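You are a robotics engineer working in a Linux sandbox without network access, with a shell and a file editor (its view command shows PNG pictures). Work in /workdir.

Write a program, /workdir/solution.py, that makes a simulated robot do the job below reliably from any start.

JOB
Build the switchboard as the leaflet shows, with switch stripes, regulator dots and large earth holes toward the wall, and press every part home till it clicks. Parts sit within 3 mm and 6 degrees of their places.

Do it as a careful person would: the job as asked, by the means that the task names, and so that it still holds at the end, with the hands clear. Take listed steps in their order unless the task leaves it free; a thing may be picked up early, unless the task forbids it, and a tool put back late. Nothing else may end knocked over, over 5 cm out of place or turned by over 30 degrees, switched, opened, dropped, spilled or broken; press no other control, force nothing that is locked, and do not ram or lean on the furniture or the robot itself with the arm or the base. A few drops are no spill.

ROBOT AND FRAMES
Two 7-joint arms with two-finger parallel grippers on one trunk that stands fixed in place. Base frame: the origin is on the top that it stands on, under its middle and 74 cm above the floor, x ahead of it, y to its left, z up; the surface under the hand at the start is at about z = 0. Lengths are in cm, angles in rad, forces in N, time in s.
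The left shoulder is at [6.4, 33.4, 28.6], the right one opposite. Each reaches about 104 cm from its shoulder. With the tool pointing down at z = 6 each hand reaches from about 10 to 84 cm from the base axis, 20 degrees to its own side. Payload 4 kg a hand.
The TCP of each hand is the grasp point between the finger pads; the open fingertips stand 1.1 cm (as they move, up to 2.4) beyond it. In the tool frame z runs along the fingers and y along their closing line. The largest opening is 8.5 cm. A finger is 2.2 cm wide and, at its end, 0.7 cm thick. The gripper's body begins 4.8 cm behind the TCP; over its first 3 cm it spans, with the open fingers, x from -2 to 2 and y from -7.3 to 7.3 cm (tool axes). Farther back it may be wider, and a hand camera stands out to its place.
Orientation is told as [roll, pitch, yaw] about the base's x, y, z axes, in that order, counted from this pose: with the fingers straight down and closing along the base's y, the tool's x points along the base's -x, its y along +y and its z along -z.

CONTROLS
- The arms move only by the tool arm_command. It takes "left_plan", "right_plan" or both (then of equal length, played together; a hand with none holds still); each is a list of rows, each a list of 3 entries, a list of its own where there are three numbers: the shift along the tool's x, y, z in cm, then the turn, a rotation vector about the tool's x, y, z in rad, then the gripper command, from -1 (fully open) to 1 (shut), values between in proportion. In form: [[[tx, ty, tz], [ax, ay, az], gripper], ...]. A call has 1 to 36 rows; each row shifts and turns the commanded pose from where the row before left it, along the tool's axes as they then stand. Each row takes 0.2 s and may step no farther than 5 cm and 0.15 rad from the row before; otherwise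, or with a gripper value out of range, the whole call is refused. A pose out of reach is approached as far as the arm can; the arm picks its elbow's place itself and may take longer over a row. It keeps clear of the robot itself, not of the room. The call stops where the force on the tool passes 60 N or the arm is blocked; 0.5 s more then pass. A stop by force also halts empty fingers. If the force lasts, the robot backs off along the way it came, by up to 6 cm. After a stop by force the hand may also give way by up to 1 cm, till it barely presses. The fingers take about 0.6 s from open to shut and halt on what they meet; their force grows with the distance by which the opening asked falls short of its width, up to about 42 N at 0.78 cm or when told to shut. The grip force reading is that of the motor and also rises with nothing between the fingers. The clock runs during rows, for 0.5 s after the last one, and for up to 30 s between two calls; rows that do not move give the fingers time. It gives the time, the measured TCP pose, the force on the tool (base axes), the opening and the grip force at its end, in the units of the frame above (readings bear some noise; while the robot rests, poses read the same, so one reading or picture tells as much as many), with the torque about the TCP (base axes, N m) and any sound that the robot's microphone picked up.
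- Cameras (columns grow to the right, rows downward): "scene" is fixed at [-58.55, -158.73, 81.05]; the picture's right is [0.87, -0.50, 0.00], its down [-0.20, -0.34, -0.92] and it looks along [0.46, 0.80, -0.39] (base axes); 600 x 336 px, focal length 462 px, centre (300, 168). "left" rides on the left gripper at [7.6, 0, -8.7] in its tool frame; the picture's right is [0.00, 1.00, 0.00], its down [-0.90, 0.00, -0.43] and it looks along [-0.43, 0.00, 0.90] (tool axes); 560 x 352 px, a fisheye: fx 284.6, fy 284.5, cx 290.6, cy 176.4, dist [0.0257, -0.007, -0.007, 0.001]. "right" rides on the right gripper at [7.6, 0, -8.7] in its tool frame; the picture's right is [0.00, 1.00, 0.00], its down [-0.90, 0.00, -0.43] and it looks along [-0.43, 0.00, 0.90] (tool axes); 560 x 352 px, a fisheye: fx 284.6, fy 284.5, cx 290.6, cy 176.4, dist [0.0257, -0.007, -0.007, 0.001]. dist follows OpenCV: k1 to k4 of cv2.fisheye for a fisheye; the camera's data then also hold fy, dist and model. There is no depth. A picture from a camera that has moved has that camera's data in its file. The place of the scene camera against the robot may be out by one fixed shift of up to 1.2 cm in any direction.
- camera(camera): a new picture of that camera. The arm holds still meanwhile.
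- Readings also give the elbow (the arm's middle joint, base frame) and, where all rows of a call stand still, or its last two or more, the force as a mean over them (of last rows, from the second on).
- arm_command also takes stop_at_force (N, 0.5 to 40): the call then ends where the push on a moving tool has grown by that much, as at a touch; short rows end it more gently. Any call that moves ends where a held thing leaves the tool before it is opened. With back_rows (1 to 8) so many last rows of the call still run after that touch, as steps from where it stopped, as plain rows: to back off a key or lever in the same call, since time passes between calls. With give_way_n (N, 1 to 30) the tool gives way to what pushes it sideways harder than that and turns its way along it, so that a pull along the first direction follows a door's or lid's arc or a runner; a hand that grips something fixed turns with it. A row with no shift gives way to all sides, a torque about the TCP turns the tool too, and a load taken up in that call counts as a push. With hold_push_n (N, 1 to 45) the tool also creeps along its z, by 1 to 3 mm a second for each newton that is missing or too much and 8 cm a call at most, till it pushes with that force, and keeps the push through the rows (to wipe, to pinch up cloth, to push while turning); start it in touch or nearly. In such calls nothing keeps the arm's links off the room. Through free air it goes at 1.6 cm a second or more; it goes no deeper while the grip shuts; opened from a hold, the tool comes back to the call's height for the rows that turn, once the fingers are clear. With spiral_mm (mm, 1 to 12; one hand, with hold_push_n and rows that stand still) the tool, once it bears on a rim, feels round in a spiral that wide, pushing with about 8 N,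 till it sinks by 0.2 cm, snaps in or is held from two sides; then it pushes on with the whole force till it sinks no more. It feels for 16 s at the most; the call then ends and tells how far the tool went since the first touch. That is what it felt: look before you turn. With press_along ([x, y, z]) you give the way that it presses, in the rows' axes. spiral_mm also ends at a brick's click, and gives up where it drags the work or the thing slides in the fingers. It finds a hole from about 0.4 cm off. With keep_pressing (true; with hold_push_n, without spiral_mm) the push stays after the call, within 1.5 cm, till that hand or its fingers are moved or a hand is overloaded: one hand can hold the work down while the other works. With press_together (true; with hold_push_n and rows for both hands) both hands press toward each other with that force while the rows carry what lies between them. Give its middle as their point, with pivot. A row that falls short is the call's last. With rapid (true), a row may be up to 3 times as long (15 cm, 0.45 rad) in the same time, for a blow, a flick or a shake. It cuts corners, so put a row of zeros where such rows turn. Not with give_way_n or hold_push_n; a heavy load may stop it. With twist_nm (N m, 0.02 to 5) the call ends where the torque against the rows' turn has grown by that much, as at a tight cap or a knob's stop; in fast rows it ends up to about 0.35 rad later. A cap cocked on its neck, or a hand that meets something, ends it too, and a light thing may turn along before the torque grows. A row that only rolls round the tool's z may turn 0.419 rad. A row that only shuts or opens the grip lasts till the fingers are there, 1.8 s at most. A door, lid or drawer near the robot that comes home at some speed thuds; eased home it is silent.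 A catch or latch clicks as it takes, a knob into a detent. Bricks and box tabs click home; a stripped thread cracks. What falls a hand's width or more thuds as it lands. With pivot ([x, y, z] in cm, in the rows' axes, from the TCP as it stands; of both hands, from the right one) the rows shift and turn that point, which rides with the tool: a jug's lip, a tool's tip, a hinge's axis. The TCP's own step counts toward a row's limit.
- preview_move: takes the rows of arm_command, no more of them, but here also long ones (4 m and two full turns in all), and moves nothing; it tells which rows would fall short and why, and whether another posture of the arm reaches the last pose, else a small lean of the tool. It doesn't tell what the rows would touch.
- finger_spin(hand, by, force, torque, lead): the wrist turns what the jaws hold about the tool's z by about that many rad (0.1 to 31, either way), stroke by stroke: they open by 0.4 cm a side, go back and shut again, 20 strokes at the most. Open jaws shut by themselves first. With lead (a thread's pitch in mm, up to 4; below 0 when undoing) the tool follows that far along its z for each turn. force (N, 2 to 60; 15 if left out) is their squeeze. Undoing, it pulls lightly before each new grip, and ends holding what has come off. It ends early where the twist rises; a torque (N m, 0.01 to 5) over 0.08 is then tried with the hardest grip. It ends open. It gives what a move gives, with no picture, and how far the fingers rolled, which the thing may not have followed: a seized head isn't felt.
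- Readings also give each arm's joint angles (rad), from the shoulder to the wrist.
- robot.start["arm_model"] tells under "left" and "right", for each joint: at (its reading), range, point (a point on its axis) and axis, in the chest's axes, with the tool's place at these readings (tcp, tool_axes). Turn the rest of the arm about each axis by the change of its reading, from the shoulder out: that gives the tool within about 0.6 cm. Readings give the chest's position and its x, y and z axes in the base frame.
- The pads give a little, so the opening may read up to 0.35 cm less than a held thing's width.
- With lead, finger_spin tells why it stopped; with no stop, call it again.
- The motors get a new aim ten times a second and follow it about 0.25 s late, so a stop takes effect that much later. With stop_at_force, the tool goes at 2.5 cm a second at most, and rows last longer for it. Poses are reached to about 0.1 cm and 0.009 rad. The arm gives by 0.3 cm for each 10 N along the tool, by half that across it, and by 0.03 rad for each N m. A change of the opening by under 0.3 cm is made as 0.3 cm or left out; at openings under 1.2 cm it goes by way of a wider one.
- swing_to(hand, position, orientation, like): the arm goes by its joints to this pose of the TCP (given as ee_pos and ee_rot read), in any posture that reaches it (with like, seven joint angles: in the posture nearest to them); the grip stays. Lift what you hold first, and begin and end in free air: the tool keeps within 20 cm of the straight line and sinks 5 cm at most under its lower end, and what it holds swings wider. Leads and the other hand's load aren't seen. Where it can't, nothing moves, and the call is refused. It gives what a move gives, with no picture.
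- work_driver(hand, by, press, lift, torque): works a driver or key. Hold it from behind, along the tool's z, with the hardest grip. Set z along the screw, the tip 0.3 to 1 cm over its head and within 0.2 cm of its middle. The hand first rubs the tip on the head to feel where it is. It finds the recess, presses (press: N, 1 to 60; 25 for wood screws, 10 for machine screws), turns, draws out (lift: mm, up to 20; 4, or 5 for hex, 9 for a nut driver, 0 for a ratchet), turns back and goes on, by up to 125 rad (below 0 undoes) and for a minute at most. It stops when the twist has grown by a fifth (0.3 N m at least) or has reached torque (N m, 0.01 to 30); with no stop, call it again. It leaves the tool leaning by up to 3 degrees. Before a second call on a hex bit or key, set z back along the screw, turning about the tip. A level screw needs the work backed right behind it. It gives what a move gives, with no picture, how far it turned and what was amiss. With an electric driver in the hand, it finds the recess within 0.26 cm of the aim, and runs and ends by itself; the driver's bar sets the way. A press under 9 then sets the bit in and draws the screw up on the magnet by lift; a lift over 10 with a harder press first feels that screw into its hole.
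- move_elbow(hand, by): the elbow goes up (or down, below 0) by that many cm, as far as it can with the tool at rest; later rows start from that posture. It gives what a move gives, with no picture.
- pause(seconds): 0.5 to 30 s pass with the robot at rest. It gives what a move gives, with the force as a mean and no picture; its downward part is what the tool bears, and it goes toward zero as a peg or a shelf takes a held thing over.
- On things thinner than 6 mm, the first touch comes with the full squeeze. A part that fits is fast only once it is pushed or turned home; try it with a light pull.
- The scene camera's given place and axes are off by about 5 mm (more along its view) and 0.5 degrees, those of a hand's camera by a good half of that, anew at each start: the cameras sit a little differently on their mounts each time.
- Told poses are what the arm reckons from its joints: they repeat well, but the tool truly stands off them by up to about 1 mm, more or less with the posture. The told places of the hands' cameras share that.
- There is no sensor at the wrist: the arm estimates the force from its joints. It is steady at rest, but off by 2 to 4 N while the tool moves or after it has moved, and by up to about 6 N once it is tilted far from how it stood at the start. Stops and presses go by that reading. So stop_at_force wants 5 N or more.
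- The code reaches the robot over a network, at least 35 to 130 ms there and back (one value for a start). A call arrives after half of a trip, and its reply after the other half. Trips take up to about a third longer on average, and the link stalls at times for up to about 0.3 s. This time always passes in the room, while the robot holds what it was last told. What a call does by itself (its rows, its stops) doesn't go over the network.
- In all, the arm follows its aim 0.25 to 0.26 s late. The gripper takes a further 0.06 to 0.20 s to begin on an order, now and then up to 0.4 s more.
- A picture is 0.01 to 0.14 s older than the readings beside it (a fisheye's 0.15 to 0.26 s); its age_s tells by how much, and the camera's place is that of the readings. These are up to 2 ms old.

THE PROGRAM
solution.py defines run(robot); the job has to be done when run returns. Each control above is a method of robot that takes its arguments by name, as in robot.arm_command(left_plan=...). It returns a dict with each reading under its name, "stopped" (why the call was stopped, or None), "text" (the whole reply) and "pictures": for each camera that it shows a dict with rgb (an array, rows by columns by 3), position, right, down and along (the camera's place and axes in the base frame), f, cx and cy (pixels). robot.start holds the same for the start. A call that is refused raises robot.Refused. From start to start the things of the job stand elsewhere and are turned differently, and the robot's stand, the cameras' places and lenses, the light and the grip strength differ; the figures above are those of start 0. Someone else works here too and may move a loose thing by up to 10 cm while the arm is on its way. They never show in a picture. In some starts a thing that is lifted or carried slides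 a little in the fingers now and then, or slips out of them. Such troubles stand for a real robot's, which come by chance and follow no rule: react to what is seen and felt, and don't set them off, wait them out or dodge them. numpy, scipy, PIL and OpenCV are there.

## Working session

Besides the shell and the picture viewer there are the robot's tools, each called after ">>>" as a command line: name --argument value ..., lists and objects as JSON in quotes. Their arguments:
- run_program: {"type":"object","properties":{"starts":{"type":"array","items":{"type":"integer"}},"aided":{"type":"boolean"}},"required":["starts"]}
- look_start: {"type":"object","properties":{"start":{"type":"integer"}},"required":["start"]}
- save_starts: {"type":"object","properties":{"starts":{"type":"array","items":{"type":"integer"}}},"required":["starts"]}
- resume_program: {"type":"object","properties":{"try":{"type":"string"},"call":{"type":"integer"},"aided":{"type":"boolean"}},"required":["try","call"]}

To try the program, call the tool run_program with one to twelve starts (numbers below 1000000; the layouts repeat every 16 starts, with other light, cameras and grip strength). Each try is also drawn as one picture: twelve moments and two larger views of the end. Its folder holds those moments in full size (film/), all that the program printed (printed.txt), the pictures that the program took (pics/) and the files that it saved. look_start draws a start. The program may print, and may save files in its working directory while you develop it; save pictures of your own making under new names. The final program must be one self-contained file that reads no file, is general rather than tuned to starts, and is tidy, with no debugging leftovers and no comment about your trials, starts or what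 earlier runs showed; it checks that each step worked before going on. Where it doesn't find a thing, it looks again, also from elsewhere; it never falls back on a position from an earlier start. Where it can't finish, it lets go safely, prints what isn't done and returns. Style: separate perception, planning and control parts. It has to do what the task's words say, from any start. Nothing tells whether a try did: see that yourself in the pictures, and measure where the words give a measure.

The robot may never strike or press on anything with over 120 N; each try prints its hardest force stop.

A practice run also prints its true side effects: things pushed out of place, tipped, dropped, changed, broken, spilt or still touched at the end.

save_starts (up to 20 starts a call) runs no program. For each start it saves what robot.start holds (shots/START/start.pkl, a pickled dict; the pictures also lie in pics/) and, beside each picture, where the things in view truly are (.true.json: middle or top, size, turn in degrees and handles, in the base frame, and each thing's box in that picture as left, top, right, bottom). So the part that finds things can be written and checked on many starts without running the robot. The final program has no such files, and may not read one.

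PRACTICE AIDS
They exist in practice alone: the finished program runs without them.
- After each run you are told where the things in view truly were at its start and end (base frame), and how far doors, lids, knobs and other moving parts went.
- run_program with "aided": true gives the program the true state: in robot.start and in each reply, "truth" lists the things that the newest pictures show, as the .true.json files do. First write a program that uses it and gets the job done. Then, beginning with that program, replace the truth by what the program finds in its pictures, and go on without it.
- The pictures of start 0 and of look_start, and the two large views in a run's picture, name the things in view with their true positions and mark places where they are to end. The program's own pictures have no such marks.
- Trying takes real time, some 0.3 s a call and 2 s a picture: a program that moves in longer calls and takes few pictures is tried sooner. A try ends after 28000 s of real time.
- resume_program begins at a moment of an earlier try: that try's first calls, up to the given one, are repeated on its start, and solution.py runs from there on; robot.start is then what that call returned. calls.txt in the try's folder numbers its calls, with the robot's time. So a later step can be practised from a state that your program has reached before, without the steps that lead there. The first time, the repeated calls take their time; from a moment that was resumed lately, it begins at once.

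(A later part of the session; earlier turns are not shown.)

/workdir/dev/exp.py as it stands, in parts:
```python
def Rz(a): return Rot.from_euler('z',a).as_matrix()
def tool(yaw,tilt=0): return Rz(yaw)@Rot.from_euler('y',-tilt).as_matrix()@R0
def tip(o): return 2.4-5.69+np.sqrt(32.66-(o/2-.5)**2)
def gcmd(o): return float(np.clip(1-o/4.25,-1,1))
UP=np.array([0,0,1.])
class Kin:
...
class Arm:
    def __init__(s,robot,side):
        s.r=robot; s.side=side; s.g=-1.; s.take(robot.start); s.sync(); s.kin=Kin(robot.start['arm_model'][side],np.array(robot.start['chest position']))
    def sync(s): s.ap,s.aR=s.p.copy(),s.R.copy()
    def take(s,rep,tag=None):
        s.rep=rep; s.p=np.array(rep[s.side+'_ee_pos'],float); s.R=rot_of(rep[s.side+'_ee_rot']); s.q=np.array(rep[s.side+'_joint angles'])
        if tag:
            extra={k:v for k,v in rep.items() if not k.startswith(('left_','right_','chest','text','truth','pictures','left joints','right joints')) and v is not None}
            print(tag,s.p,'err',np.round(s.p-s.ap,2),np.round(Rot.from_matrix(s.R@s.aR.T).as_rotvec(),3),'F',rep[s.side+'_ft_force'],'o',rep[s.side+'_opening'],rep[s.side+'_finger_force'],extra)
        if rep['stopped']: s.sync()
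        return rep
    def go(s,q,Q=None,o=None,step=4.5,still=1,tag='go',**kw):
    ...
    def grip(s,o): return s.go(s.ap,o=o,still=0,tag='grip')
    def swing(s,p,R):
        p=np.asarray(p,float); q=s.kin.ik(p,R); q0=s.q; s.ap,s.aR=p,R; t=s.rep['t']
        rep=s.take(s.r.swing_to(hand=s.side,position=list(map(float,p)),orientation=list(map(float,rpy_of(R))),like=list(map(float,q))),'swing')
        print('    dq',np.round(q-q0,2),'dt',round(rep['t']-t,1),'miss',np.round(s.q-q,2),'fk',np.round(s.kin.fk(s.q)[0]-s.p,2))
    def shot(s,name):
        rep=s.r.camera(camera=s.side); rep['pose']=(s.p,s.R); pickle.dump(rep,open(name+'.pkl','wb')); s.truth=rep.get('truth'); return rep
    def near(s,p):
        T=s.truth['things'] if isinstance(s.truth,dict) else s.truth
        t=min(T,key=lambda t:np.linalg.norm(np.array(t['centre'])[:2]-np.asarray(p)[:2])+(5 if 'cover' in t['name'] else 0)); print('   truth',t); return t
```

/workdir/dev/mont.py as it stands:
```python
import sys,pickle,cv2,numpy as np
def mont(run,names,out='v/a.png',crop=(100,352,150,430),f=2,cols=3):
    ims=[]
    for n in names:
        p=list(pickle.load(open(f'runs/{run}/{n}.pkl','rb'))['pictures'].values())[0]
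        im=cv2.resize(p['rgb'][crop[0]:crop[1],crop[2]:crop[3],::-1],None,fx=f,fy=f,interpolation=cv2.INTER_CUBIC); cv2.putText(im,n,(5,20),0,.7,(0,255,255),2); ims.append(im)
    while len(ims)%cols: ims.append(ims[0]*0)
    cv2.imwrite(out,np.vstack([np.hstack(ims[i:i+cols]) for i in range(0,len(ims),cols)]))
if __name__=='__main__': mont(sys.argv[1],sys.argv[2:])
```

View /workdir/v/a.png

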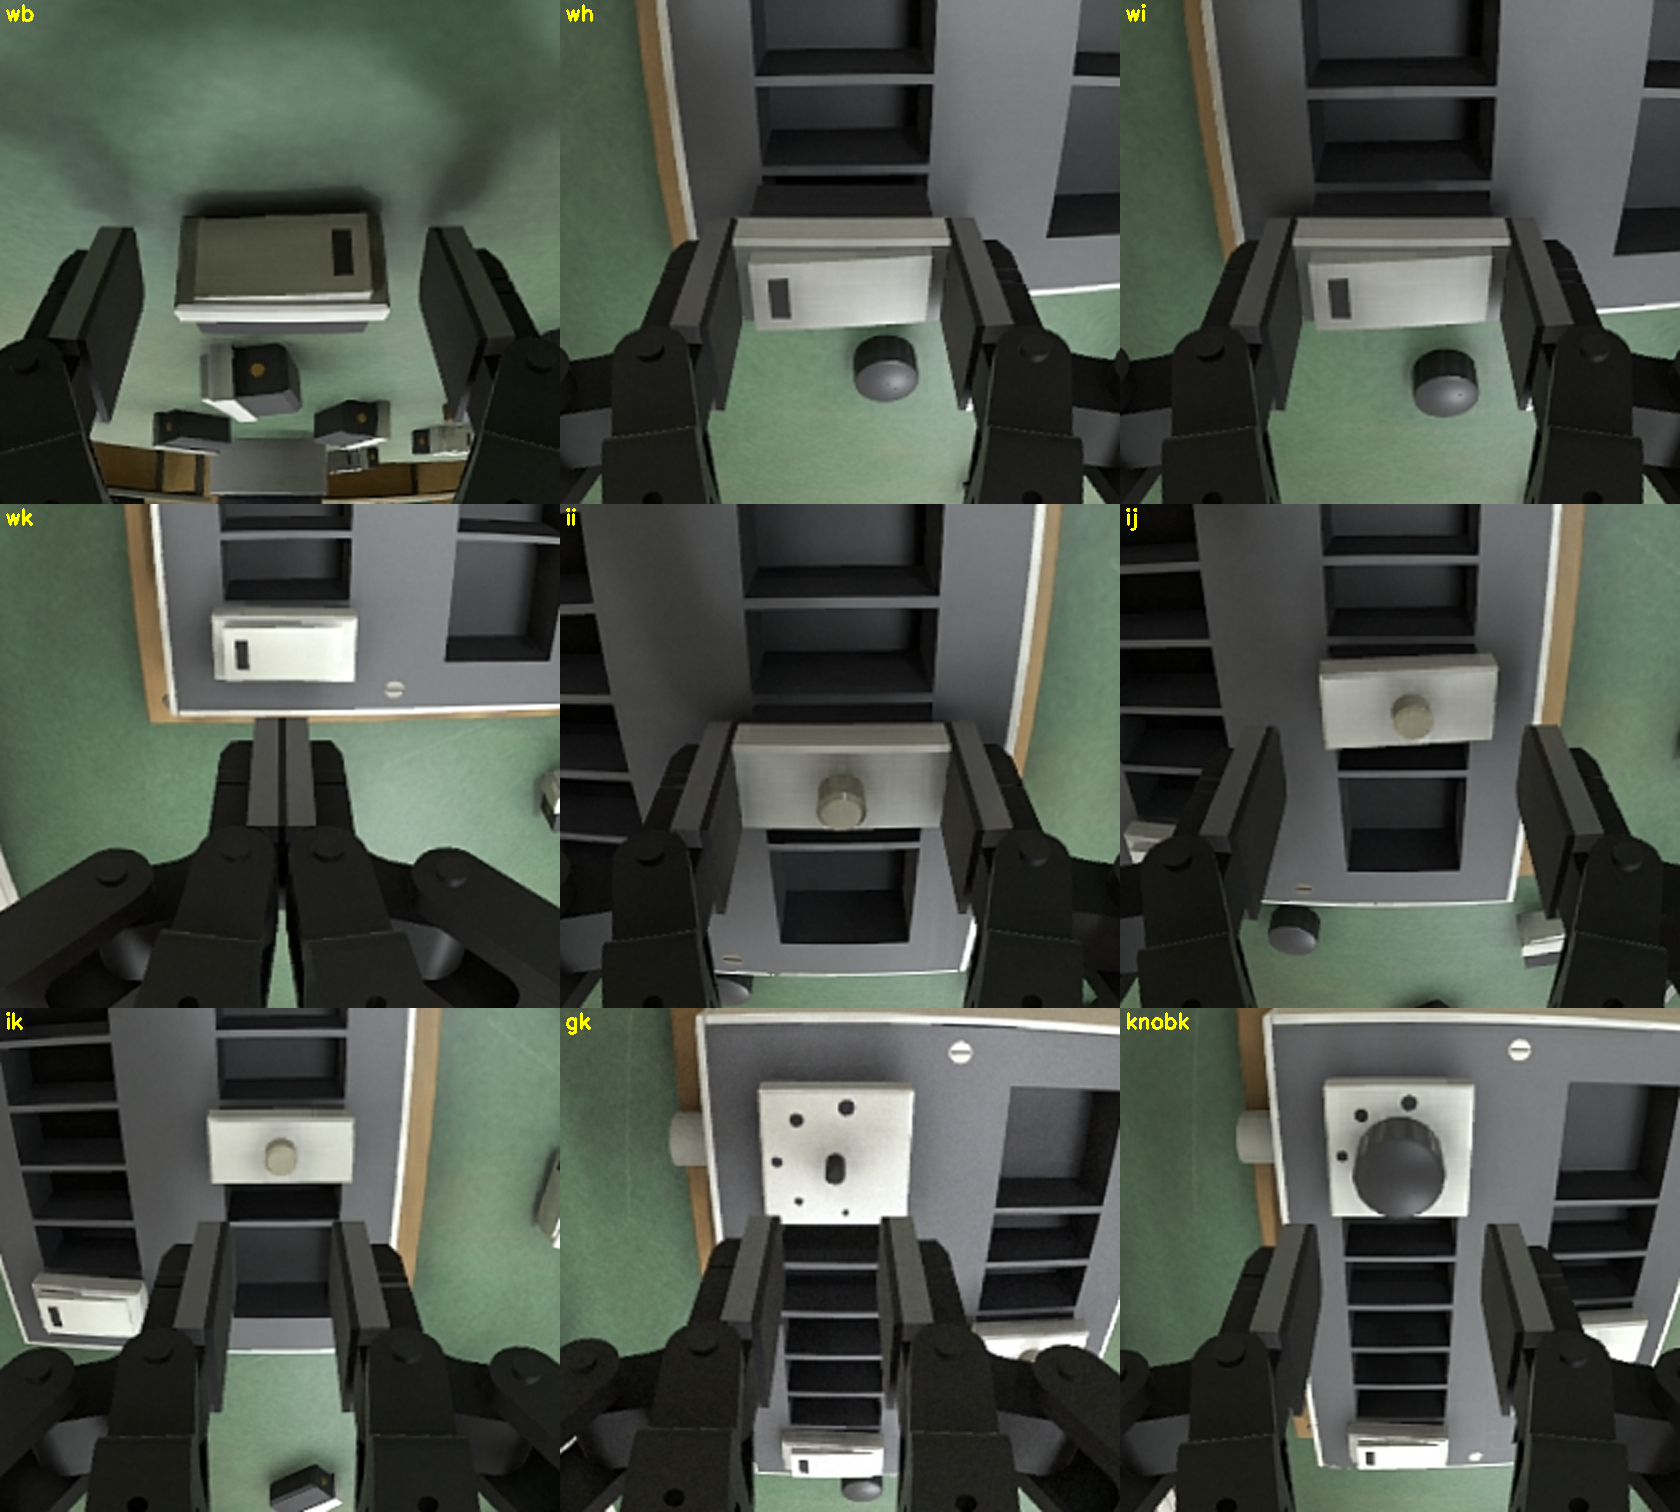

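```bash
cd /workdir; sed -n '22,34p' runs/006_start0/calls.txt | tr '\n' ';'; python3 - <<'E'
import pickle
d=pickle.load(open('shots/0/start.pkl','rb'))
s=open('dev/exp.py').read()
s=s.replace("s.kin=Kin(robot.start['arm_model'][side],np.array(robot.start['chest position']))","s.kin=Kin(MODEL[side],np.array(robot.start['chest position']))")
s=s.replace("""print(tag,s.p,'err',np.round(s.p-s.ap,2),np.round(Rot.from_matrix(s.R@s.aR.T).as_rotvec(),3),'F',rep[s.side+'_ft_force'],'o',rep[s.side+'_opening'],rep[s.side+'_finger_force'],extra)""",
"""extra={k:(v[:40] if k=='stopped' else v) for k,v in extra.items() if not k.startswith('stopped in')}
            if tag not in ('go','swing','grip') or len(extra)>1: print(tag,s.p,'lag',round(s.p[2]-s.ap[2],2),'F',rep[s.side+'_ft_force'],'o',rep[s.side+'_opening'],extra)""")
s=s.replace("        print('    dq'","        if 0: print('    dq'").replace("print('   truth',t)","print('   truth',t['name'][:9],t['centre'],t['yaw'],t['tilt'],t['foot_top_z'])")
s=s.replace("def near(s,p):","def near(s,p,kind=''):").replace("t=min(T,","t=min([t for t in T if kind in t['name']] or T,")
open('dev/exp.py','w').write('MODEL='+repr(d['arm_model'])+'\n'+s)
E
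cat dev/base.py dev/exp.py > solution.py; cat >> solution.py <<'E'
def run(robot):
    H=Arm(robot,'left'); H.g=1.; tg=[33.8,-6.9]
    H.shot('a'); H.near(tg)
    for k in range(20):
        rep=H.go(H.ap-UP*.2,tag='down'); 
        if k%2: H.shot('b'); H.near(tg)
        if rep['left_ft_force'][2]>25: break
    H.shot('b'); H.near(tg)
    H.grip(5.3); H.shot('c'); H.near(tg); H.go(H.p+UP*3); H.shot('c'); H.near(tg); H.grip(0)
    H.go([33.86,-6.95,9.2]); H.sync()
    for f in (10,20,30,45):
        rep=H.go(H.ap,still=4,hold_push_n=f,tag='push'); H.sync(); print(rep['text'].split('chest axes')[1]); H.shot('d'); H.near(tg)
    H.go(H.p+UP*5); H.shot('e'); H.near(tg)
E
```

```text
22 52.1 s arm_command;23 53.7 s arm_command;24 53.8 s camera;25 58.2 s swing_to;26 59.6 s arm_command;27 59.7 s camera;28 61.8 s arm_command;29 61.9 s camera;30 62.9 s arm_command;31 63.9 s arm_command;32 64.0 s camera;33 65.2 s arm_command;34 66.1 s arm_command;
```

>>> resume_program --try "runs/006_start0" --call 26 --aided true

```text
start 0: the program ran to its end; ended at 90 s after 42 calls; force stops 0; side effects: none; picture: runs/007_start0/film.png
truly, at the start (base frame, cm): white switch module middle [24.9, 14.3, 1.1], turned -51.0 degrees; white switch module middle [0.3, -8.8, 1.1], turned -97.0 degrees; white switch module middle [17.9, 4.2, 1.1], turned 98.0 degrees; grey blank module middle [10.5, 11.1, 1.1], turned -9.0 degrees; white switch module middle [34.6, 18.6, 1.1], turned -150.0 degrees; white switch module middle [12.1, -8.9, 1.1], turned 168.0 degrees; regulator module middle [22.3, -61.7, 2.0], turned -71.0 degrees; outlet module middle [16.6, -42.6, 1.5], turned 133.0 degrees; red switch module middle [36.7, 29.9, 1.1], turned 78.0 degrees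; indicator module middle [49.3, 23.9, 1.1], turned -10.0 degrees; grey blank module middle [12.8, -19.8, 1.1], turned 64.0 degrees; red switch module middle [11.1, 24.9, 1.1], turned 143.0 degrees; outlet module middle [14.8, -57.0, 1.5], turned 33.0 degrees; regulator grip middle [32.1, 3.6, 0.8], turned 74.0 degrees; orange lens middle [15.7, 32.3, 0.7], turned 74.0 degrees; switchboard cover middle [37.0, -49.5, 2.0], turned -89.0 degrees
truly, at the end (base frame, cm): white switch module middle [0.3, -8.8, 1.1], turned -97.0 degrees; white switch module middle [17.9, 4.2, 1.1], turned 98.0 degrees; grey blank module middle [10.5, 11.1, 1.1], turned -9.0 degrees; white switch module middle [33.8, -6.9, 4.9], turned -90.0 degrees; white switch module middle [12.1, -8.9, 1.1], turned 168.0 degrees; regulator module middle [22.3, -61.7, 2.0], turned -71.0 degrees; outlet module middle [16.6, -42.6, 1.5], turned 133.0 degrees; indicator module middle [49.3, 23.9, 1.1], turned -10.0 degrees; grey blank module middle [12.8, -19.8, 1.1], turned 64.0 degrees; outlet module middle [14.8, -57.0, 1.5], turned 33.0 degrees; regulator grip middle [32.1, 3.6, 0.8], turned 74.0 degrees; orange lens middle [15.7, 32.3, 0.7], turned 74.0 degrees; switchboard cover middle [37.0, -49.5, 2.0], turned -89.0 degrees; switchboard leaflet middle [59.8, -7.3, 13.3], turned -92.0 degrees; cover rest middle [37.0, -49.5, 0.8], turned -89.0 degrees; insulating tape middle [60.0, -71.0, 1.0], turned 90.0 degrees
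: 61.7}
   truth white swi [33.8, -6.9, 6.7] -91.0 0 [5.0, 8.4]
down [33.8  -6.92  8.68] lag 0.07 F [-2.3, -1.0, 0.0] o 4.48 {'t': 62.8}
down [33.82 -6.97  8.53] lag 0.12 F [-1.6, -0.9, 1.5] o 4.48 {'t': 63.8}
   truth white swi [33.8, -6.9, 6.3] -91.0 1 [4.6, 8.0]
down [33.8  -6.97  8.46] lag 0.25 F [-1.5, 0.0, 3.0] o 4.48 {'t': 64.8}
down [33.79 -6.94  8.37] lag 0.36 F [-2.2, 0.8, 6.2] o 4.48 {'t': 65.8}
   truth white swi [33.8, -6.9, 6.1] -90.0 0 [4.4, 7.8]
down [33.81 -6.97  8.09] lag 0.28 F [-1.5, 0.1, 3.5] o 4.48 {'t': 66.9}
down [33.8  -6.95  7.88] lag 0.27 F [-1.0, -0.3, 4.3] o 4.48 {'t': 67.9}
   truth white swi [33.8, -6.9, 5.6] -91.0 0 [3.9, 7.3]
down [33.79 -6.95  7.77] lag 0.36 F [-0.8, -0.2, 6.7] o 4.48 {'t': 69.0}
down [33.82 -6.95  7.69] lag 0.48 F [-1.4, 0.4, 10.5] o 4.48 {'t': 69.9}
   truth white swi [33.8, -6.9, 5.5] -91.0 0 [3.8, 7.2]
down [33.8  -6.95  7.65] lag 0.64 F [-1.9, 0.8, 12.5] o 4.48 {'t': 71.1}
down [33.8  -6.96  7.57] lag 0.76 F [-2.2, 1.1, 13.7] o 4.48 {'t': 72.2}
   truth white swi [33.8, -6.9, 5.3] -91.0 0 [3.6, 7.0]
down [33.8  -6.96  7.56] lag 0.95 F [-2.8, 2.3, 17.6] o 4.48 {'t': 73.4}
down [33.78 -6.95  7.4 ] lag 0.99 F [-3.3, 2.6, 18.1] o 4.48 {'t': 74.3}
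   truth white swi [33.8, -6.9, 5.2] -90.0 0 [3.5, 6.9]
down [33.78 -6.95  7.4 ] lag 1.19 F [-4.0, 3.9, 22.6] o 4.48 {'t': 75.4}
down [33.78 -6.95  7.4 ] lag 1.39 F [-4.5, 5.1, 26.6] o 4.48 {'t': 76.4}
   truth white swi [33.8, -6.9, 5.2] -90.0 0 [3.5, 6.9]
   truth white swi [33.8, -6.9, 5.2] -90.0 0 [3.5, 6.9]
   truth white swi [33.8, -6.9, 5.2] -90.0 0 [3.5, 6.9]
   truth white swi [33.8, -6.9, 5.2] -90.0 0 [3.5, 6.9]
push [33.85 -7.    9.1 ] lag -0.22 F [0.0, 1.7, 9.9] o 0.0 {'t': 83.3}
: [[1.0, 0.0, 0.0001], [0.0, 1.0, 0.0], [-0.0001, 0.0, 1.0]]
   truth white swi [33.8, -6.9, 5.2] -90.0 0 [3.5, 6.9]
push [33.9  -6.98  8.9 ] lag -0.2 F [-1.4, 4.4, 20.6] o 0.0 {'t': 85.0, 'heard': 'snap'}
: [[1.0, 0.0, 0.0002], [0.0, 1.0, 0.0], [-0.0002, 0.0, 1.0]]
heard: snap
   truth white swi [33.8, -6.9, 5.0] -90.0 2 [3.2, 6.8]
push [33.84 -6.99  8.82] lag -0.08 F [-4.4, 7.5, 29.6] o 0.0 {'t': 86.7}
: [[1.0, 0.0, 0.0003], [0.0, 1.0, -0.0001], [-0.0003, 0.0001, 1.0]]
   truth white swi [33.8, -6.9, 4.9] -90.0 0 [3.2, 6.6]
push [33.83 -6.99  8.81] lag -0.01 F [-7.3, 11.9, 45.2] o 0.0 {'t': 88.3}
: [[1.0, 0.0, 0.0005], [0.0, 1.0, -0.0001], [-0.0005, 0.0001, 1.0]]
   truth white swi [33.8, -6.9, 4.9] -90.0 0 [3.2, 6.6]
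   truth white swi [33.8, -6.9, 4.9] -90.0 0 [3.2, 6.6]
```

```bash
cd /workdir; cat runs/007*/printed.txt | cut -c1-200 | head -30
```

```text
   truth white swi [33.9, -6.9, 7.0] -91.0 0 [5.3, 8.7]
down [33.87 -6.92  9.14] lag 0.13 F [-0.9, -1.1, -1.3] o 4.48 {'t': 60.7}
down [33.84 -6.93  8.9 ] lag 0.09 F [-1.9, -0.8, -0.7] o 4.48 {'t': 61.7}
   truth white swi [33.8, -6.9, 6.7] -91.0 0 [5.0, 8.4]
down [33.8  -6.92  8.68] lag 0.07 F [-2.3, -1.0, 0.0] o 4.48 {'t': 62.8}
down [33.82 -6.97  8.53] lag 0.12 F [-1.6, -0.9, 1.5] o 4.48 {'t': 63.8}
   truth white swi [33.8, -6.9, 6.3] -91.0 1 [4.6, 8.0]
down [33.8  -6.97  8.46] lag 0.25 F [-1.5, 0.0, 3.0] o 4.48 {'t': 64.8}
down [33.79 -6.94  8.37] lag 0.36 F [-2.2, 0.8, 6.2] o 4.48 {'t': 65.8}
   truth white swi [33.8, -6.9, 6.1] -90.0 0 [4.4, 7.8]
down [33.81 -6.97  8.09] lag 0.28 F [-1.5, 0.1, 3.5] o 4.48 {'t': 66.9}
down [33.8  -6.95  7.88] lag 0.27 F [-1.0, -0.3, 4.3] o 4.48 {'t': 67.9}
   truth white swi [33.8, -6.9, 5.6] -91.0 0 [3.9, 7.3]
down [33.79 -6.95  7.77] lag 0.36 F [-0.8, -0.2, 6.7] o 4.48 {'t': 69.0}
down [33.82 -6.95  7.69] lag 0.48 F [-1.4, 0.4, 10.5] o 4.48 {'t': 69.9}
   truth white swi [33.8, -6.9, 5.5] -91.0 0 [3.8, 7.2]
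down [33.8  -6.95  7.65] lag 0.64 F [-1.9, 0.8, 12.5] o 4.48 {'t': 71.1}
down [33.8  -6.96  7.57] lag 0.76 F [-2.2, 1.1, 13.7] o 4.48 {'t': 72.2}
   truth white swi [33.8, -6.9, 5.3] -91.0 0 [3.6, 7.0]
down [33.8  -6.96  7.56] lag 0.95 F [-2.8, 2.3, 17.6] o 4.48 {'t': 73.4}
down [33.78 -6.95  7.4 ] lag 0.99 F [-3.3, 2.6, 18.1] o 4.48 {'t': 74.3}
   truth white swi [33.8, -6.9, 5.2] -90.0 0 [3.5, 6.9]
down [33.78 -6.95  7.4 ] lag 1.19 F [-4.0, 3.9, 22.6] o 4.48 {'t': 75.4}
down [33.78 -6.95  7.4 ] lag 1.39 F [-4.5, 5.1, 26.6] o 4.48 {'t': 76.4}
   truth white swi [33.8, -6.9, 5.2] -90.0 0 [3.5, 6.9]
   truth white swi [33.8, -6.9, 5.2] -90.0 0 [3.5, 6.9]
   truth white swi [33.8, -6.9, 5.2] -90.0 0 [3.5, 6.9]
   truth white swi [33.8, -6.9, 5.2] -90.0 0 [3.5, 6.9]
push [33.85 -7.    9.1 ] lag -0.22 F [0.0, 1.7, 9.9] o 0.0 {'t': 83.3}
: [[1.0, 0.0, 0.0001], [0.0, 1.0, 0.0], [-0.0001, 0.0, 1.0]]
```

```bash
cd /workdir; grep -n "192.1\|191.1" runs/006_start0/calls.txt; cat dev/base.py dev/exp.py > solution.py; cat >> solution.py <<'E'
def run(robot):
    L=Arm(robot,'left'); A=Arm(robot,'right'); L.g=A.g=gcmd(2.2)
    B=np.array([30.05,-14.97,5.15]); BR=Rz(-1.578)
    def slot(u,v): return B+BR@[u*2.3,v*3.75,0]
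    def push(H,tg,kind,fs=(15,25,35,45),**kw):
        for f in fs:
            rep=H.go(H.ap,still=4,hold_push_n=f,tag='push%d'%f,**kw); H.sync(); H.shot('d'); H.near(tg,kind)
    A.go([33.76,-21.88,8.7]); push(A,slot(3,1),'regulator m'); A.go(A.p+UP*14); A.swing([35,-50,25],tool(np.pi))
    L.swing(slot(-.5,-1)+UP*14,tool(np.pi/2)); L.go(slot(-.5,-1)+UP*4.1); push(L,slot(-.5,-1),'indic'); L.go(L.p+UP*12)
    for name,c,h,d,tg,off in (('grip',[32.1,3.6],1.6,2.7,slot(3,1),0),('lens',[15.7,32.3],1.4,1.7,slot(-.5,-1),0)):
        H=L; R=tool(np.pi/2) if name=='grip' else tool(np.pi/2+.3); p=np.array([*c,.4+tip(d)])
        H.go(H.ap+UP*max(0,20-H.ap[2]),o=d+2)
        if name=='lens':
            H.swing([24,32.3,16],R); H.go([15.7,32.3,12]); print(H.p,H.q,H.rep['text'][-200:])
        else: H.swing(p+UP*14,R)
        H.go(p+UP*5); H.shot(name+'f'); H.go(p,step=1,tag='at'); H.grip(0); H.go(p+UP*14,tag='up'); H.shot(name+'g')
        if name=='lens': H.go([26,32,18])
        q=tg+UP*(p[2]+.9+1.4); R=tool(np.pi/2)
        H.swing(q+UP*8,R); H.go(q,still=2); H.shot(name+'h'); H.near(tg,name)
        push(H,tg,name,(5,15,25,35,45))
        H.shot(name+'j'); H.grip(d+1); H.go(H.p+UP*6); H.shot(name+'k'); H.near(tg,name); H.go(H.p+UP*6)
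    L.swing([35,35,25],tool(np.pi))
    H=A; name='cover'; R=tool(np.radians(-89+180)); p=np.array([37,-49.5,1.5+tip(3)])
    H.go(H.ap,o=5); H.swing(p+UP*14,R); H.go(p+UP*5); H.shot(name+'f'); H.go(p,step=1); H.grip(0); H.go(p+UP*14,tag='up'); H.shot(name+'g')
    q=B+UP*(tip(3)+3); H.swing(q+UP*8,tool(-1.578+np.pi)); H.go(q,still=2); H.shot(name+'h'); H.near(B,'d cover')
    H.go(q-UP*3,step=.2,stop_at_force=6); H.shot(name+'i'); H.near(B,'d cover'); H.grip(3.8); H.go(H.ap+UP*5); H.shot(name+'j'); H.near(B,'d cover')
    H.grip(0); z=B+UP*(.7+2.4); H.go(z+UP*1); push(H,B,'d cover',(5,15,25,35,45))
    H.go(H.ap+UP*12); H.shot(name+'k'); H.near(B,'d cover')
E
```

```text
109:109 191.1 s arm_command
110:110 192.1 s arm_command
```

>>> resume_program --try "runs/006_start0" --call 110 --aided true

```text
start 0: the program crashed; ended at 249 s after 49 calls; force stops 0; side effects: none; picture: runs/008_start0/film.png
truly, at the start (base frame, cm): white switch module middle [24.9, 14.3, 1.1], turned -51.0 degrees; white switch module middle [0.3, -8.8, 1.1], turned -97.0 degrees; white switch module middle [17.9, 4.2, 1.1], turned 98.0 degrees; grey blank module middle [10.5, 11.1, 1.1], turned -9.0 degrees; white switch module middle [34.6, 18.6, 1.1], turned -150.0 degrees; white switch module middle [12.1, -8.9, 1.1], turned 168.0 degrees; regulator module middle [22.3, -61.7, 2.0], turned -71.0 degrees; outlet module middle [16.6, -42.6, 1.5], turned 133.0 degrees; red switch module middle [36.7, 29.9, 1.1], turned 78.0 degrees; indicator module middle [49.3, 23.9, 1.1], turned -10.0 degrees; grey blank module middle [12.8, -19.8, 1.1], turned 64.0 degrees; red switch module middle [11.1, 24.9, 1.1], turned 143.0 degrees; outlet module middle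 [14.8, -57.0, 1.5], turned 33.0 degrees; regulator grip middle [32.1, 3.6, 0.8], turned 74.0 degrees; orange lens middle [15.7, 32.3, 0.7], turned 74.0 degrees; switchboard cover middle [37.0, -49.5, 2.0], turned -89.0 degrees
truly, at the end (base frame, cm): white switch module middle [24.9, 14.3, 1.1], turned -51.0 degrees; white switch module middle [0.3, -8.8, 1.1], turned -97.0 degrees; white switch module middle [17.9, 4.2, 1.1], turned 98.0 degrees; grey blank module middle [10.5, 11.1, 1.1], turned -9.0 degrees; white switch module middle [33.8, -6.9, 5.1], turned -90.0 degrees; white switch module middle [12.1, -8.9, 1.1], turned 168.0 degrees; regulator module middle [33.8, -21.9, 5.2], turned -90.0 degrees; outlet module middle [16.6, -42.6, 1.5], turned 133.0 degrees; indicator module middle [26.3, -13.8, 5.0], turned -90.0 degrees; grey blank module middle [12.8, -19.8, 1.1], turned 64.0 degrees; red switch module middle [11.1, 24.9, 1.1], turned 143.0 degrees; outlet module middle [14.8, -57.0, 1.5], turned 33.0 degrees; regulator grip middle [33.8, -21.9, 7.0], turned 75.0 degrees; switchboard cover middle [37.0, -49.5, 2.0], turned -89.0 degrees; cover rest middle [37.0, -49.5, 0.8], turned -89.0 degrees; switchboard leaflet middle [59.8, -7.3, 13.3], turned -92.0 degrees
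2 {'stopped': 'stopped in row 2 (right hand): the held ', 't': 199.8}
push15 [ 26.32 -13.8    8.93] lag -0.32 F [-1.4, 3.7, 14.8] o 2.2 {'t': 214.3}
   truth indicator [26.3, -13.8, 5.4] -90.0 0 [3.6, 7.2]
push25 [ 26.34 -13.8    8.5 ] lag -0.43 F [-3.8, 6.8, 24.0] o 2.24 {'t': 216.0, 'heard': 'snap'}
   truth indicator [26.3, -13.8, 5.0] -90.0 0 [3.2, 6.8]
push35 [ 26.36 -13.8    8.49] lag -0.01 F [-4.1, 9.2, 34.4] o 2.28 {'t': 217.7}
   truth indicator [26.3, -13.8, 5.0] -90.0 0 [3.2, 6.8]
push45 [ 26.39 -13.81   8.29] lag -0.2 F [-5.4, 12.7, 42.2] o 3.65 {'t': 220.0}
   truth indicator [26.3, -13.9, 5.0] -90.0 0 [3.2, 6.8]
go [ 26.29 -13.8   11.13] lag -9.16 F [-0.6, -1.7, -2.3] o 2.32 {'stopped': 'stopped in row 2 (left hand): the held t', 't': 221.0}
at [32.08  3.6   2.76] lag -0.0 F [-1.1, 0.7, -1.2] o 4.71 {'t': 227.2}
up [32.1   3.61 16.85] lag 0.09 F [0.7, -2.4, 0.5] o 2.6 {'t': 229.9}
   truth regulator [33.8, -21.8, 8.4] 75.0 0 [7.6, 9.2]
push5 [ 33.74 -21.87   9.  ] lag -1.21 F [-1.9, -0.4, -0.2] o 2.6 {'t': 236.2}
   truth regulator [33.7, -21.8, 7.2] 75.0 0 [6.4, 8.0]
push15 [ 33.77 -21.94   8.81] lag -0.19 F [-3.5, 3.6, 14.6] o 2.6 {'t': 237.8}
   truth regulator [33.8, -21.9, 7.0] 75.0 0 [6.2, 7.8]
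push25 [ 33.77 -21.94   8.8 ] lag -0.01 F [-5.5, 8.0, 25.2] o 2.6 {'t': 239.5}
   truth regulator [33.8, -21.9, 7.0] 75.0 0 [6.2, 7.8]
push35 [ 33.78 -22.04   8.5 ] lag -0.3 F [-5.7, 11.4, 35.7] o 2.6 {'t': 241.3}
   truth regulator [33.8, -21.9, 7.0] 75.0 0 [6.2, 7.8]
push45 [ 33.78 -22.04   8.48] lag -0.02 F [-7.5, 15.7, 46.0] o 2.6 {'t': 243.1, 'heard': 'snap'}
   truth regulator [33.8, -21.9, 7.0] 75.0 0 [6.2, 7.8]
grip [ 33.77 -22.03   8.52] lag 0.04 F [-1.0, -0.8, -1.1] o 3.72 {'t': 245.3, 'heard': 'pop'}
   truth regulator [33.8, -21.9, 7.0] 75.0 0 [6.2, 7.8]
Traceback (most recent call last):
  File "solution.py", line 99, in run
    H.swing([24,32.3,16],R); H.go([15.7,32.3,12]); print(H.p,H.q,H.rep['text'][-200:])
    ~~~~~~~^^^^^^^^^^^^^^^^
  File "solution.py", line 78, in swing
    p=np.asarray(p,float); q=s.kin.ik(p,R); q0=s.q; s.ap,s.aR=p,R; t=s.rep['t']
                             ~~~~~~~~^^^^^
  File "solution.py", line 54, in ik
    return best[1]
           ~~~~^^^
TypeError: 'NoneType' object is not subscriptable
```

```bash
cd /workdir; cat runs/008*/printed.txt | cut -c1-160 | head -36
```

```text
push15 [ 33.85 -21.88   8.57] lag -0.13 F [-0.9, 0.0, 17.0] o 2.2 {'t': 193.6}
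   truth regulator [33.8, -21.9, 5.3] -90.0 0 [3.3, 7.2]
push25 [ 33.87 -21.89   8.55] lag -0.02 F [-2.2, -0.2, 24.7] o 2.24 {'t': 195.3}
   truth regulator [33.8, -21.9, 5.3] -90.0 0 [3.3, 7.2]
push35 [ 33.88 -21.91   8.44] lag -0.11 F [-4.2, -1.8, 36.5] o 2.28 {'t': 197.0, 'heard': 'snap'}
   truth regulator [33.8, -21.9, 5.2] -90.0 0 [3.2, 7.1]
push45 [ 33.84 -21.91   8.44] lag 0.0 F [-5.9, -2.0, 44.0] o 2.17 {'t': 198.7}
   truth regulator [33.8, -21.9, 5.2] -90.0 0 [3.2, 7.1]
go [ 33.84 -21.92  13.12] lag -9.32 F [0.1, 1.1, 0.6] o 2.2 {'stopped': 'stopped in row 2 (right hand): the held ', 't': 199.8}
push15 [ 26.32 -13.8    8.93] lag -0.32 F [-1.4, 3.7, 14.8] o 2.2 {'t': 214.3}
   truth indicator [26.3, -13.8, 5.4] -90.0 0 [3.6, 7.2]
push25 [ 26.34 -13.8    8.5 ] lag -0.43 F [-3.8, 6.8, 24.0] o 2.24 {'t': 216.0, 'heard': 'snap'}
   truth indicator [26.3, -13.8, 5.0] -90.0 0 [3.2, 6.8]
push35 [ 26.36 -13.8    8.49] lag -0.01 F [-4.1, 9.2, 34.4] o 2.28 {'t': 217.7}
   truth indicator [26.3, -13.8, 5.0] -90.0 0 [3.2, 6.8]
push45 [ 26.39 -13.81   8.29] lag -0.2 F [-5.4, 12.7, 42.2] o 3.65 {'t': 220.0}
   truth indicator [26.3, -13.9, 5.0] -90.0 0 [3.2, 6.8]
go [ 26.29 -13.8   11.13] lag -9.16 F [-0.6, -1.7, -2.3] o 2.32 {'stopped': 'stopped in row 2 (left hand): the held t', 't': 221.0}
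at [32.08  3.6   2.76] lag -0.0 F [-1.1, 0.7, -1.2] o 4.71 {'t': 227.2}
up [32.1   3.61 16.85] lag 0.09 F [0.7, -2.4, 0.5] o 2.6 {'t': 229.9}
   truth regulator [33.8, -21.8, 8.4] 75.0 0 [7.6, 9.2]
push5 [ 33.74 -21.87   9.  ] lag -1.21 F [-1.9, -0.4, -0.2] o 2.6 {'t': 236.2}
   truth regulator [33.7, -21.8, 7.2] 75.0 0 [6.4, 8.0]
push15 [ 33.77 -21.94   8.81] lag -0.19 F [-3.5, 3.6, 14.6] o 2.6 {'t': 237.8}
   truth regulator [33.8, -21.9, 7.0] 75.0 0 [6.2, 7.8]
push25 [ 33.77 -21.94   8.8 ] lag -0.01 F [-5.5, 8.0, 25.2] o 2.6 {'t': 239.5}
   truth regulator [33.8, -21.9, 7.0] 75.0 0 [6.2, 7.8]
push35 [ 33.78 -22.04   8.5 ] lag -0.3 F [-5.7, 11.4, 35.7] o 2.6 {'t': 241.3}
   truth regulator [33.8, -21.9, 7.0] 75.0 0 [6.2, 7.8]
push45 [ 33.78 -22.04   8.48] lag -0.02 F [-7.5, 15.7, 46.0] o 2.6 {'t': 243.1, 'heard': 'snap'}
   truth regulator [33.8, -21.9, 7.0] 75.0 0 [6.2, 7.8]
grip [ 33.77 -22.03   8.52] lag 0.04 F [-1.0, -0.8, -1.1] o 3.72 {'t': 245.3, 'heard': 'pop'}
   truth regulator [33.8, -21.9, 7.0] 75.0 0 [6.2, 7.8]
Traceback (most recent call last):
```

```bash
cd /workdir; grep -n " 236.2" runs/008_start0/calls.txt; cat dev/base.py dev/exp.py > solution.py; cat >> solution.py <<'E'
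def run(robot):
    L=Arm(robot,'left'); A=Arm(robot,'right'); L.g=1.;A.g=gcmd(2.2)
    B=np.array([30.05,-14.97,5.15]); BR=Rz(-1.578)
    def slot(u,v): return B+BR@[u*2.3,v*3.75,0]
    def push(H,tg,kind,fs=(15,25,35,45),**kw):
        for f in fs:
            rep=H.go(H.ap,still=4,hold_push_n=f,tag='push%d'%f,**kw); H.sync()
            if rep.get('heard'): break
        H.shot('d'); H.near(tg,kind)
    def up(H,d):
        p=H.p+UP*d
        if H.go(p)['stopped']: H.go(p)
    tg=slot(3,1); L.grip(3.7); up(L,4); L.grip(0); L.go(tg+UP*(.9+1.6+2.4+.3)); push(L,tg,'grip',(8,14,20,26,32,38,45)); up(L,1); L.grip(4.5); L.go(tg+UP*(.9+.4+2.3)); L.grip(0)
    for k in range(3): L.go(L.ap+UP*.15,tag='pull')
    L.shot('p'); L.near(tg,'grip'); L.go(L.ap-UP*.45); L.grip(4); up(L,12)
    L.swing([35,55,25],tool(np.pi))
    name='lens'; tg=slot(-.5,-1); d=1.7; H=A; R=tool(np.pi); p=np.array([15.7,32.3,.4+tip(d)])
    H.go(H.ap+UP*max(0,20-H.ap[2]),o=d+2); H.swing([35,0,20],R); H.swing(p+UP*10+[4,0,0],R)
    H.go(p+UP*5); H.shot(name+'f'); H.go(p,step=1,tag='at'); H.grip(0); H.go(p+UP*10+[4,0,0],tag='up'); H.shot(name+'g')
    q=tg+UP*(p[2]+.9+1.0)+[.15,0,0]; R=tool(np.pi)
    H.swing(q+UP*8,R); H.go(q,still=2); H.shot(name+'h'); H.near(tg,name)
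    push(H,tg,name,(5,8))
    H.grip(d+1); up(H,4); H.shot(name+'k'); H.near(tg,name); H.grip(0); H.go(tg+UP*(.9+1.4+2.4+.5)); push(H,tg,name,(8,14,20,26,32,38,45)); up(H,12)
    H=A; name='cover'; R=tool(np.radians(-89+180)); p=np.array([37,-49.5,1.5+tip(3)])
    H.go(H.ap,o=5); H.swing(p+UP*14,R); H.go(p+UP*5); H.shot(name+'f'); H.go(p,step=1); H.grip(0); H.go(p+UP*14,tag='up'); H.shot(name+'g')
    q=B+UP*(tip(3)+3); H.swing(q+UP*8,tool(-1.578+np.pi)); H.go(q,still=2); H.shot(name+'h'); H.near(B,'d cover')
    H.go(q-UP*3,step=.2,stop_at_force=6); H.shot(name+'i'); H.near(B,'d cover'); H.grip(3.8); H.go(H.ap+UP*5); H.shot(name+'j'); H.near(B,'d cover')
    H.grip(0); z=B+UP*(.7+2.4); H.go(z+UP*1); push(H,B,'d cover',(8,14,20,26,32,38,45))
    up(H,12); H.shot(name+'k'); H.near(B,'d cover')
E
```

```text
144:144 236.2 s arm_command
145:145 236.2 s camera
```

>>> resume_program --try "runs/008_start0" --call 145 --aided true

```text
start 0: the program ran to its end; ended at 341 s after 76 calls; force stops 0; side effects: board fan is still touched; picture: runs/009_start0/film.png
truly, at the start (base frame, cm): white switch module middle [24.9, 14.3, 1.1], turned -51.0 degrees; white switch module middle [0.3, -8.8, 1.1], turned -97.0 degrees; white switch module middle [17.9, 4.2, 1.1], turned 98.0 degrees; grey blank module middle [10.5, 11.1, 1.1], turned -9.0 degrees; white switch module middle [34.6, 18.6, 1.1], turned -150.0 degrees; white switch module middle [12.1, -8.9, 1.1], turned 168.0 degrees; regulator module middle [22.3, -61.7, 2.0], turned -71.0 degrees; outlet module middle [16.6, -42.6, 1.5], turned 133.0 degrees; red switch module middle [36.7, 29.9, 1.1], turned 78.0 degrees; indicator module middle [49.3, 23.9, 1.1], turned -10.0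 degrees; grey blank module middle [12.8, -19.8, 1.1], turned 64.0 degrees; red switch module middle [11.1, 24.9, 1.1], turned 143.0 degrees; outlet module middle [14.8, -57.0, 1.5], turned 33.0 degrees; regulator grip middle [32.1, 3.6, 0.8], turned 74.0 degrees; orange lens middle [15.7, 32.3, 0.7], turned 74.0 degrees; switchboard cover middle [37.0, -49.5, 2.0], turned -89.0 degrees
truly, at the end (base frame, cm): white switch module middle [0.3, -8.8, 1.1], turned -97.0 degrees; white switch module middle [17.9, 4.2, 1.1], turned 98.0 degrees; grey blank module middle [10.5, 11.1, 1.1], turned -9.0 degrees; white switch module middle [33.8, -7.0, 5.1], turned -90.0 degrees; white switch module middle [12.1, -8.9, 1.1], turned 168.0 degrees; regulator module middle [35.0, 55.0, 22.3], turned 0.0 degrees; outlet module middle [16.6, -42.6, 1.5], turned 133.0 degrees; indicator module middle [26.3, -13.8, 5.0], turned -90.0 degrees; grey blank module middle [12.8, -19.8, 1.1], turned 64.0 degrees; outlet module middle [14.8, -57.0, 1.5], turned 33.0 degrees; regulator grip middle [34.9, 55.0, 24.0], turned 164.0 degrees; orange lens middle [15.7, 32.3, 0.7], turned 74.0 degrees; switchboard cover middle [30.0, -15.0, 5.6], turned -90.0 degrees; switchboard leaflet middle [59.8, -7.3, 13.3], turned -92.0 degrees; torch middle [62.0, 40.0, 2.2], turned 102.0 degrees; cover rest middle [37.0, -49.5, 0.8], turned -89.0 degrees
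.9, 6.9] 75.0 0 [6.1, 7.7]
pull [ 33.76 -21.96   7.39] lag -1.51 F [-1.7, -0.8, 9.4] o 4.48 {'t': 255.3}
pull [ 33.76 -21.96   7.39] lag -1.66 F [-0.9, -1.6, 6.4] o 4.48 {'t': 256.3}
pull [ 33.76 -21.96   7.39] lag -1.81 F [-0.7, -2.4, 4.7] o 4.48 {'t': 257.3}
   truth regulator [33.8, -21.9, 6.9] 75.0 0 [6.1, 7.7]
go [ 33.73 -21.88  17.41] lag -1.98 F [1.8, -0.3, 0.1] o 4.48 {'t': 261.4, 'heard': 'pop'}
go [17.2  32.28  9.74] lag 1.93 F [0.9, 1.0, 1.8] o 3.69 {'t': 277.1, 'right hand out of reach, approached as far as the arm can': "row 2 (row 2: the arm would meet the robot's body; short by 2.4 cm and 0.0 rad)"}
at [17.2  32.3   4.67] lag 1.86 F [0.7, 1.4, 2.2] o 3.69 {'t': 279.0}
up [21.25 32.28 14.8 ] lag 1.99 F [2.1, 2.6, 3.1] o 0.0 {'t': 281.5}
   truth orange le [15.7, 32.3, 0.7] 74.0 0 [0.0, 1.4]
push5 [ 26.47 -13.81   9.55] lag -0.31 F [1.5, 1.7, 1.7] o 0.0 {'t': 289.3}
push8 [ 26.5  -13.78   9.16] lag -0.39 F [0.8, 0.0, 7.4] o 0.0 {'t': 290.9}
   truth orange le [15.7, 32.3, 0.7] 74.0 0 [0.0, 1.4]
   truth orange le [15.7, 32.3, 0.7] 74.0 0 [0.0, 1.4]
push8 [ 26.21 -13.85   9.14] lag -1.21 F [-0.3, -0.6, 9.3] o 0.0 {'t': 297.3}
push14 [ 26.21 -13.85   9.14] lag 0.0 F [-0.8, -0.8, 12.0] o 0.0 {'t': 298.9}
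push20 [ 26.21 -13.85   9.14] lag 0.0 F [-1.7, -2.0, 20.2] o 0.0 {'t': 300.5}
push26 [ 26.21 -13.84   9.13] lag -0.01 F [-2.5, -2.8, 25.6] o 0.0 {'t': 302.1}
push32 [ 26.21 -13.84   9.13] lag 0.0 F [-3.2, -3.6, 31.2] o 0.0 {'t': 303.7}
push38 [ 26.21 -13.84   9.12] lag -0.01 F [-4.0, -4.7, 39.3] o 0.0 {'t': 305.3}
push45 [ 26.21 -13.84   9.12] lag 0.0 F [-4.6, -5.3, 44.8] o 0.0 {'t': 306.8}
   truth orange le [15.7, 32.3, 0.7] 74.0 0 [0.0, 1.4]
up [ 36.96 -49.53  17.88] lag 0.04 F [1.7, 1.8, -0.5] o 2.79 {'t': 320.2}
   truth switchboa [30.1, -14.9, 8.6] -90.0 0 [8.2, 9.0]
go [ 30.07 -14.97   8.43] lag 0.94 F [0.2, 0.6, 2.1] o 2.79 {'stopped': 'stopped in row 12 (right hand): the forc', 't': 328.9}
   truth switchboa [30.1, -14.9, 6.5] -90.0 0 [6.2, 6.9]
   truth switchboa [30.0, -15.0, 5.7] -90.0 0 [5.3, 6.0]
push8 [ 30.03 -15.02   8.55] lag -0.7 F [1.6, 1.4, 1.1] o 0.0 {'t': 334.8}
push14 [ 30.05 -14.96   8.34] lag -0.21 F [0.6, -0.8, 12.8] o 0.0 {'t': 336.3}
push20 [ 30.05 -14.96   8.33] lag -0.01 F [0.0, -0.2, 19.9] o 0.0 {'t': 337.9}
push26 [ 29.99 -14.94   8.25] lag -0.08 F [-1.6, -0.5, 23.1] o 0.0 {'t': 339.5, 'heard': 'snap'}
   truth switchboa [30.0, -15.0, 5.6] -90.0 0 [5.2, 5.9]
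   truth switchboa [30.0, -15.0, 5.6] -90.0 0 [5.2, 5.9]
```

```bash
cd /workdir; python3 dev/mont.py 009_start0 lensf lensh lensk coverh coveri coverk
```

```text
(no output)
```

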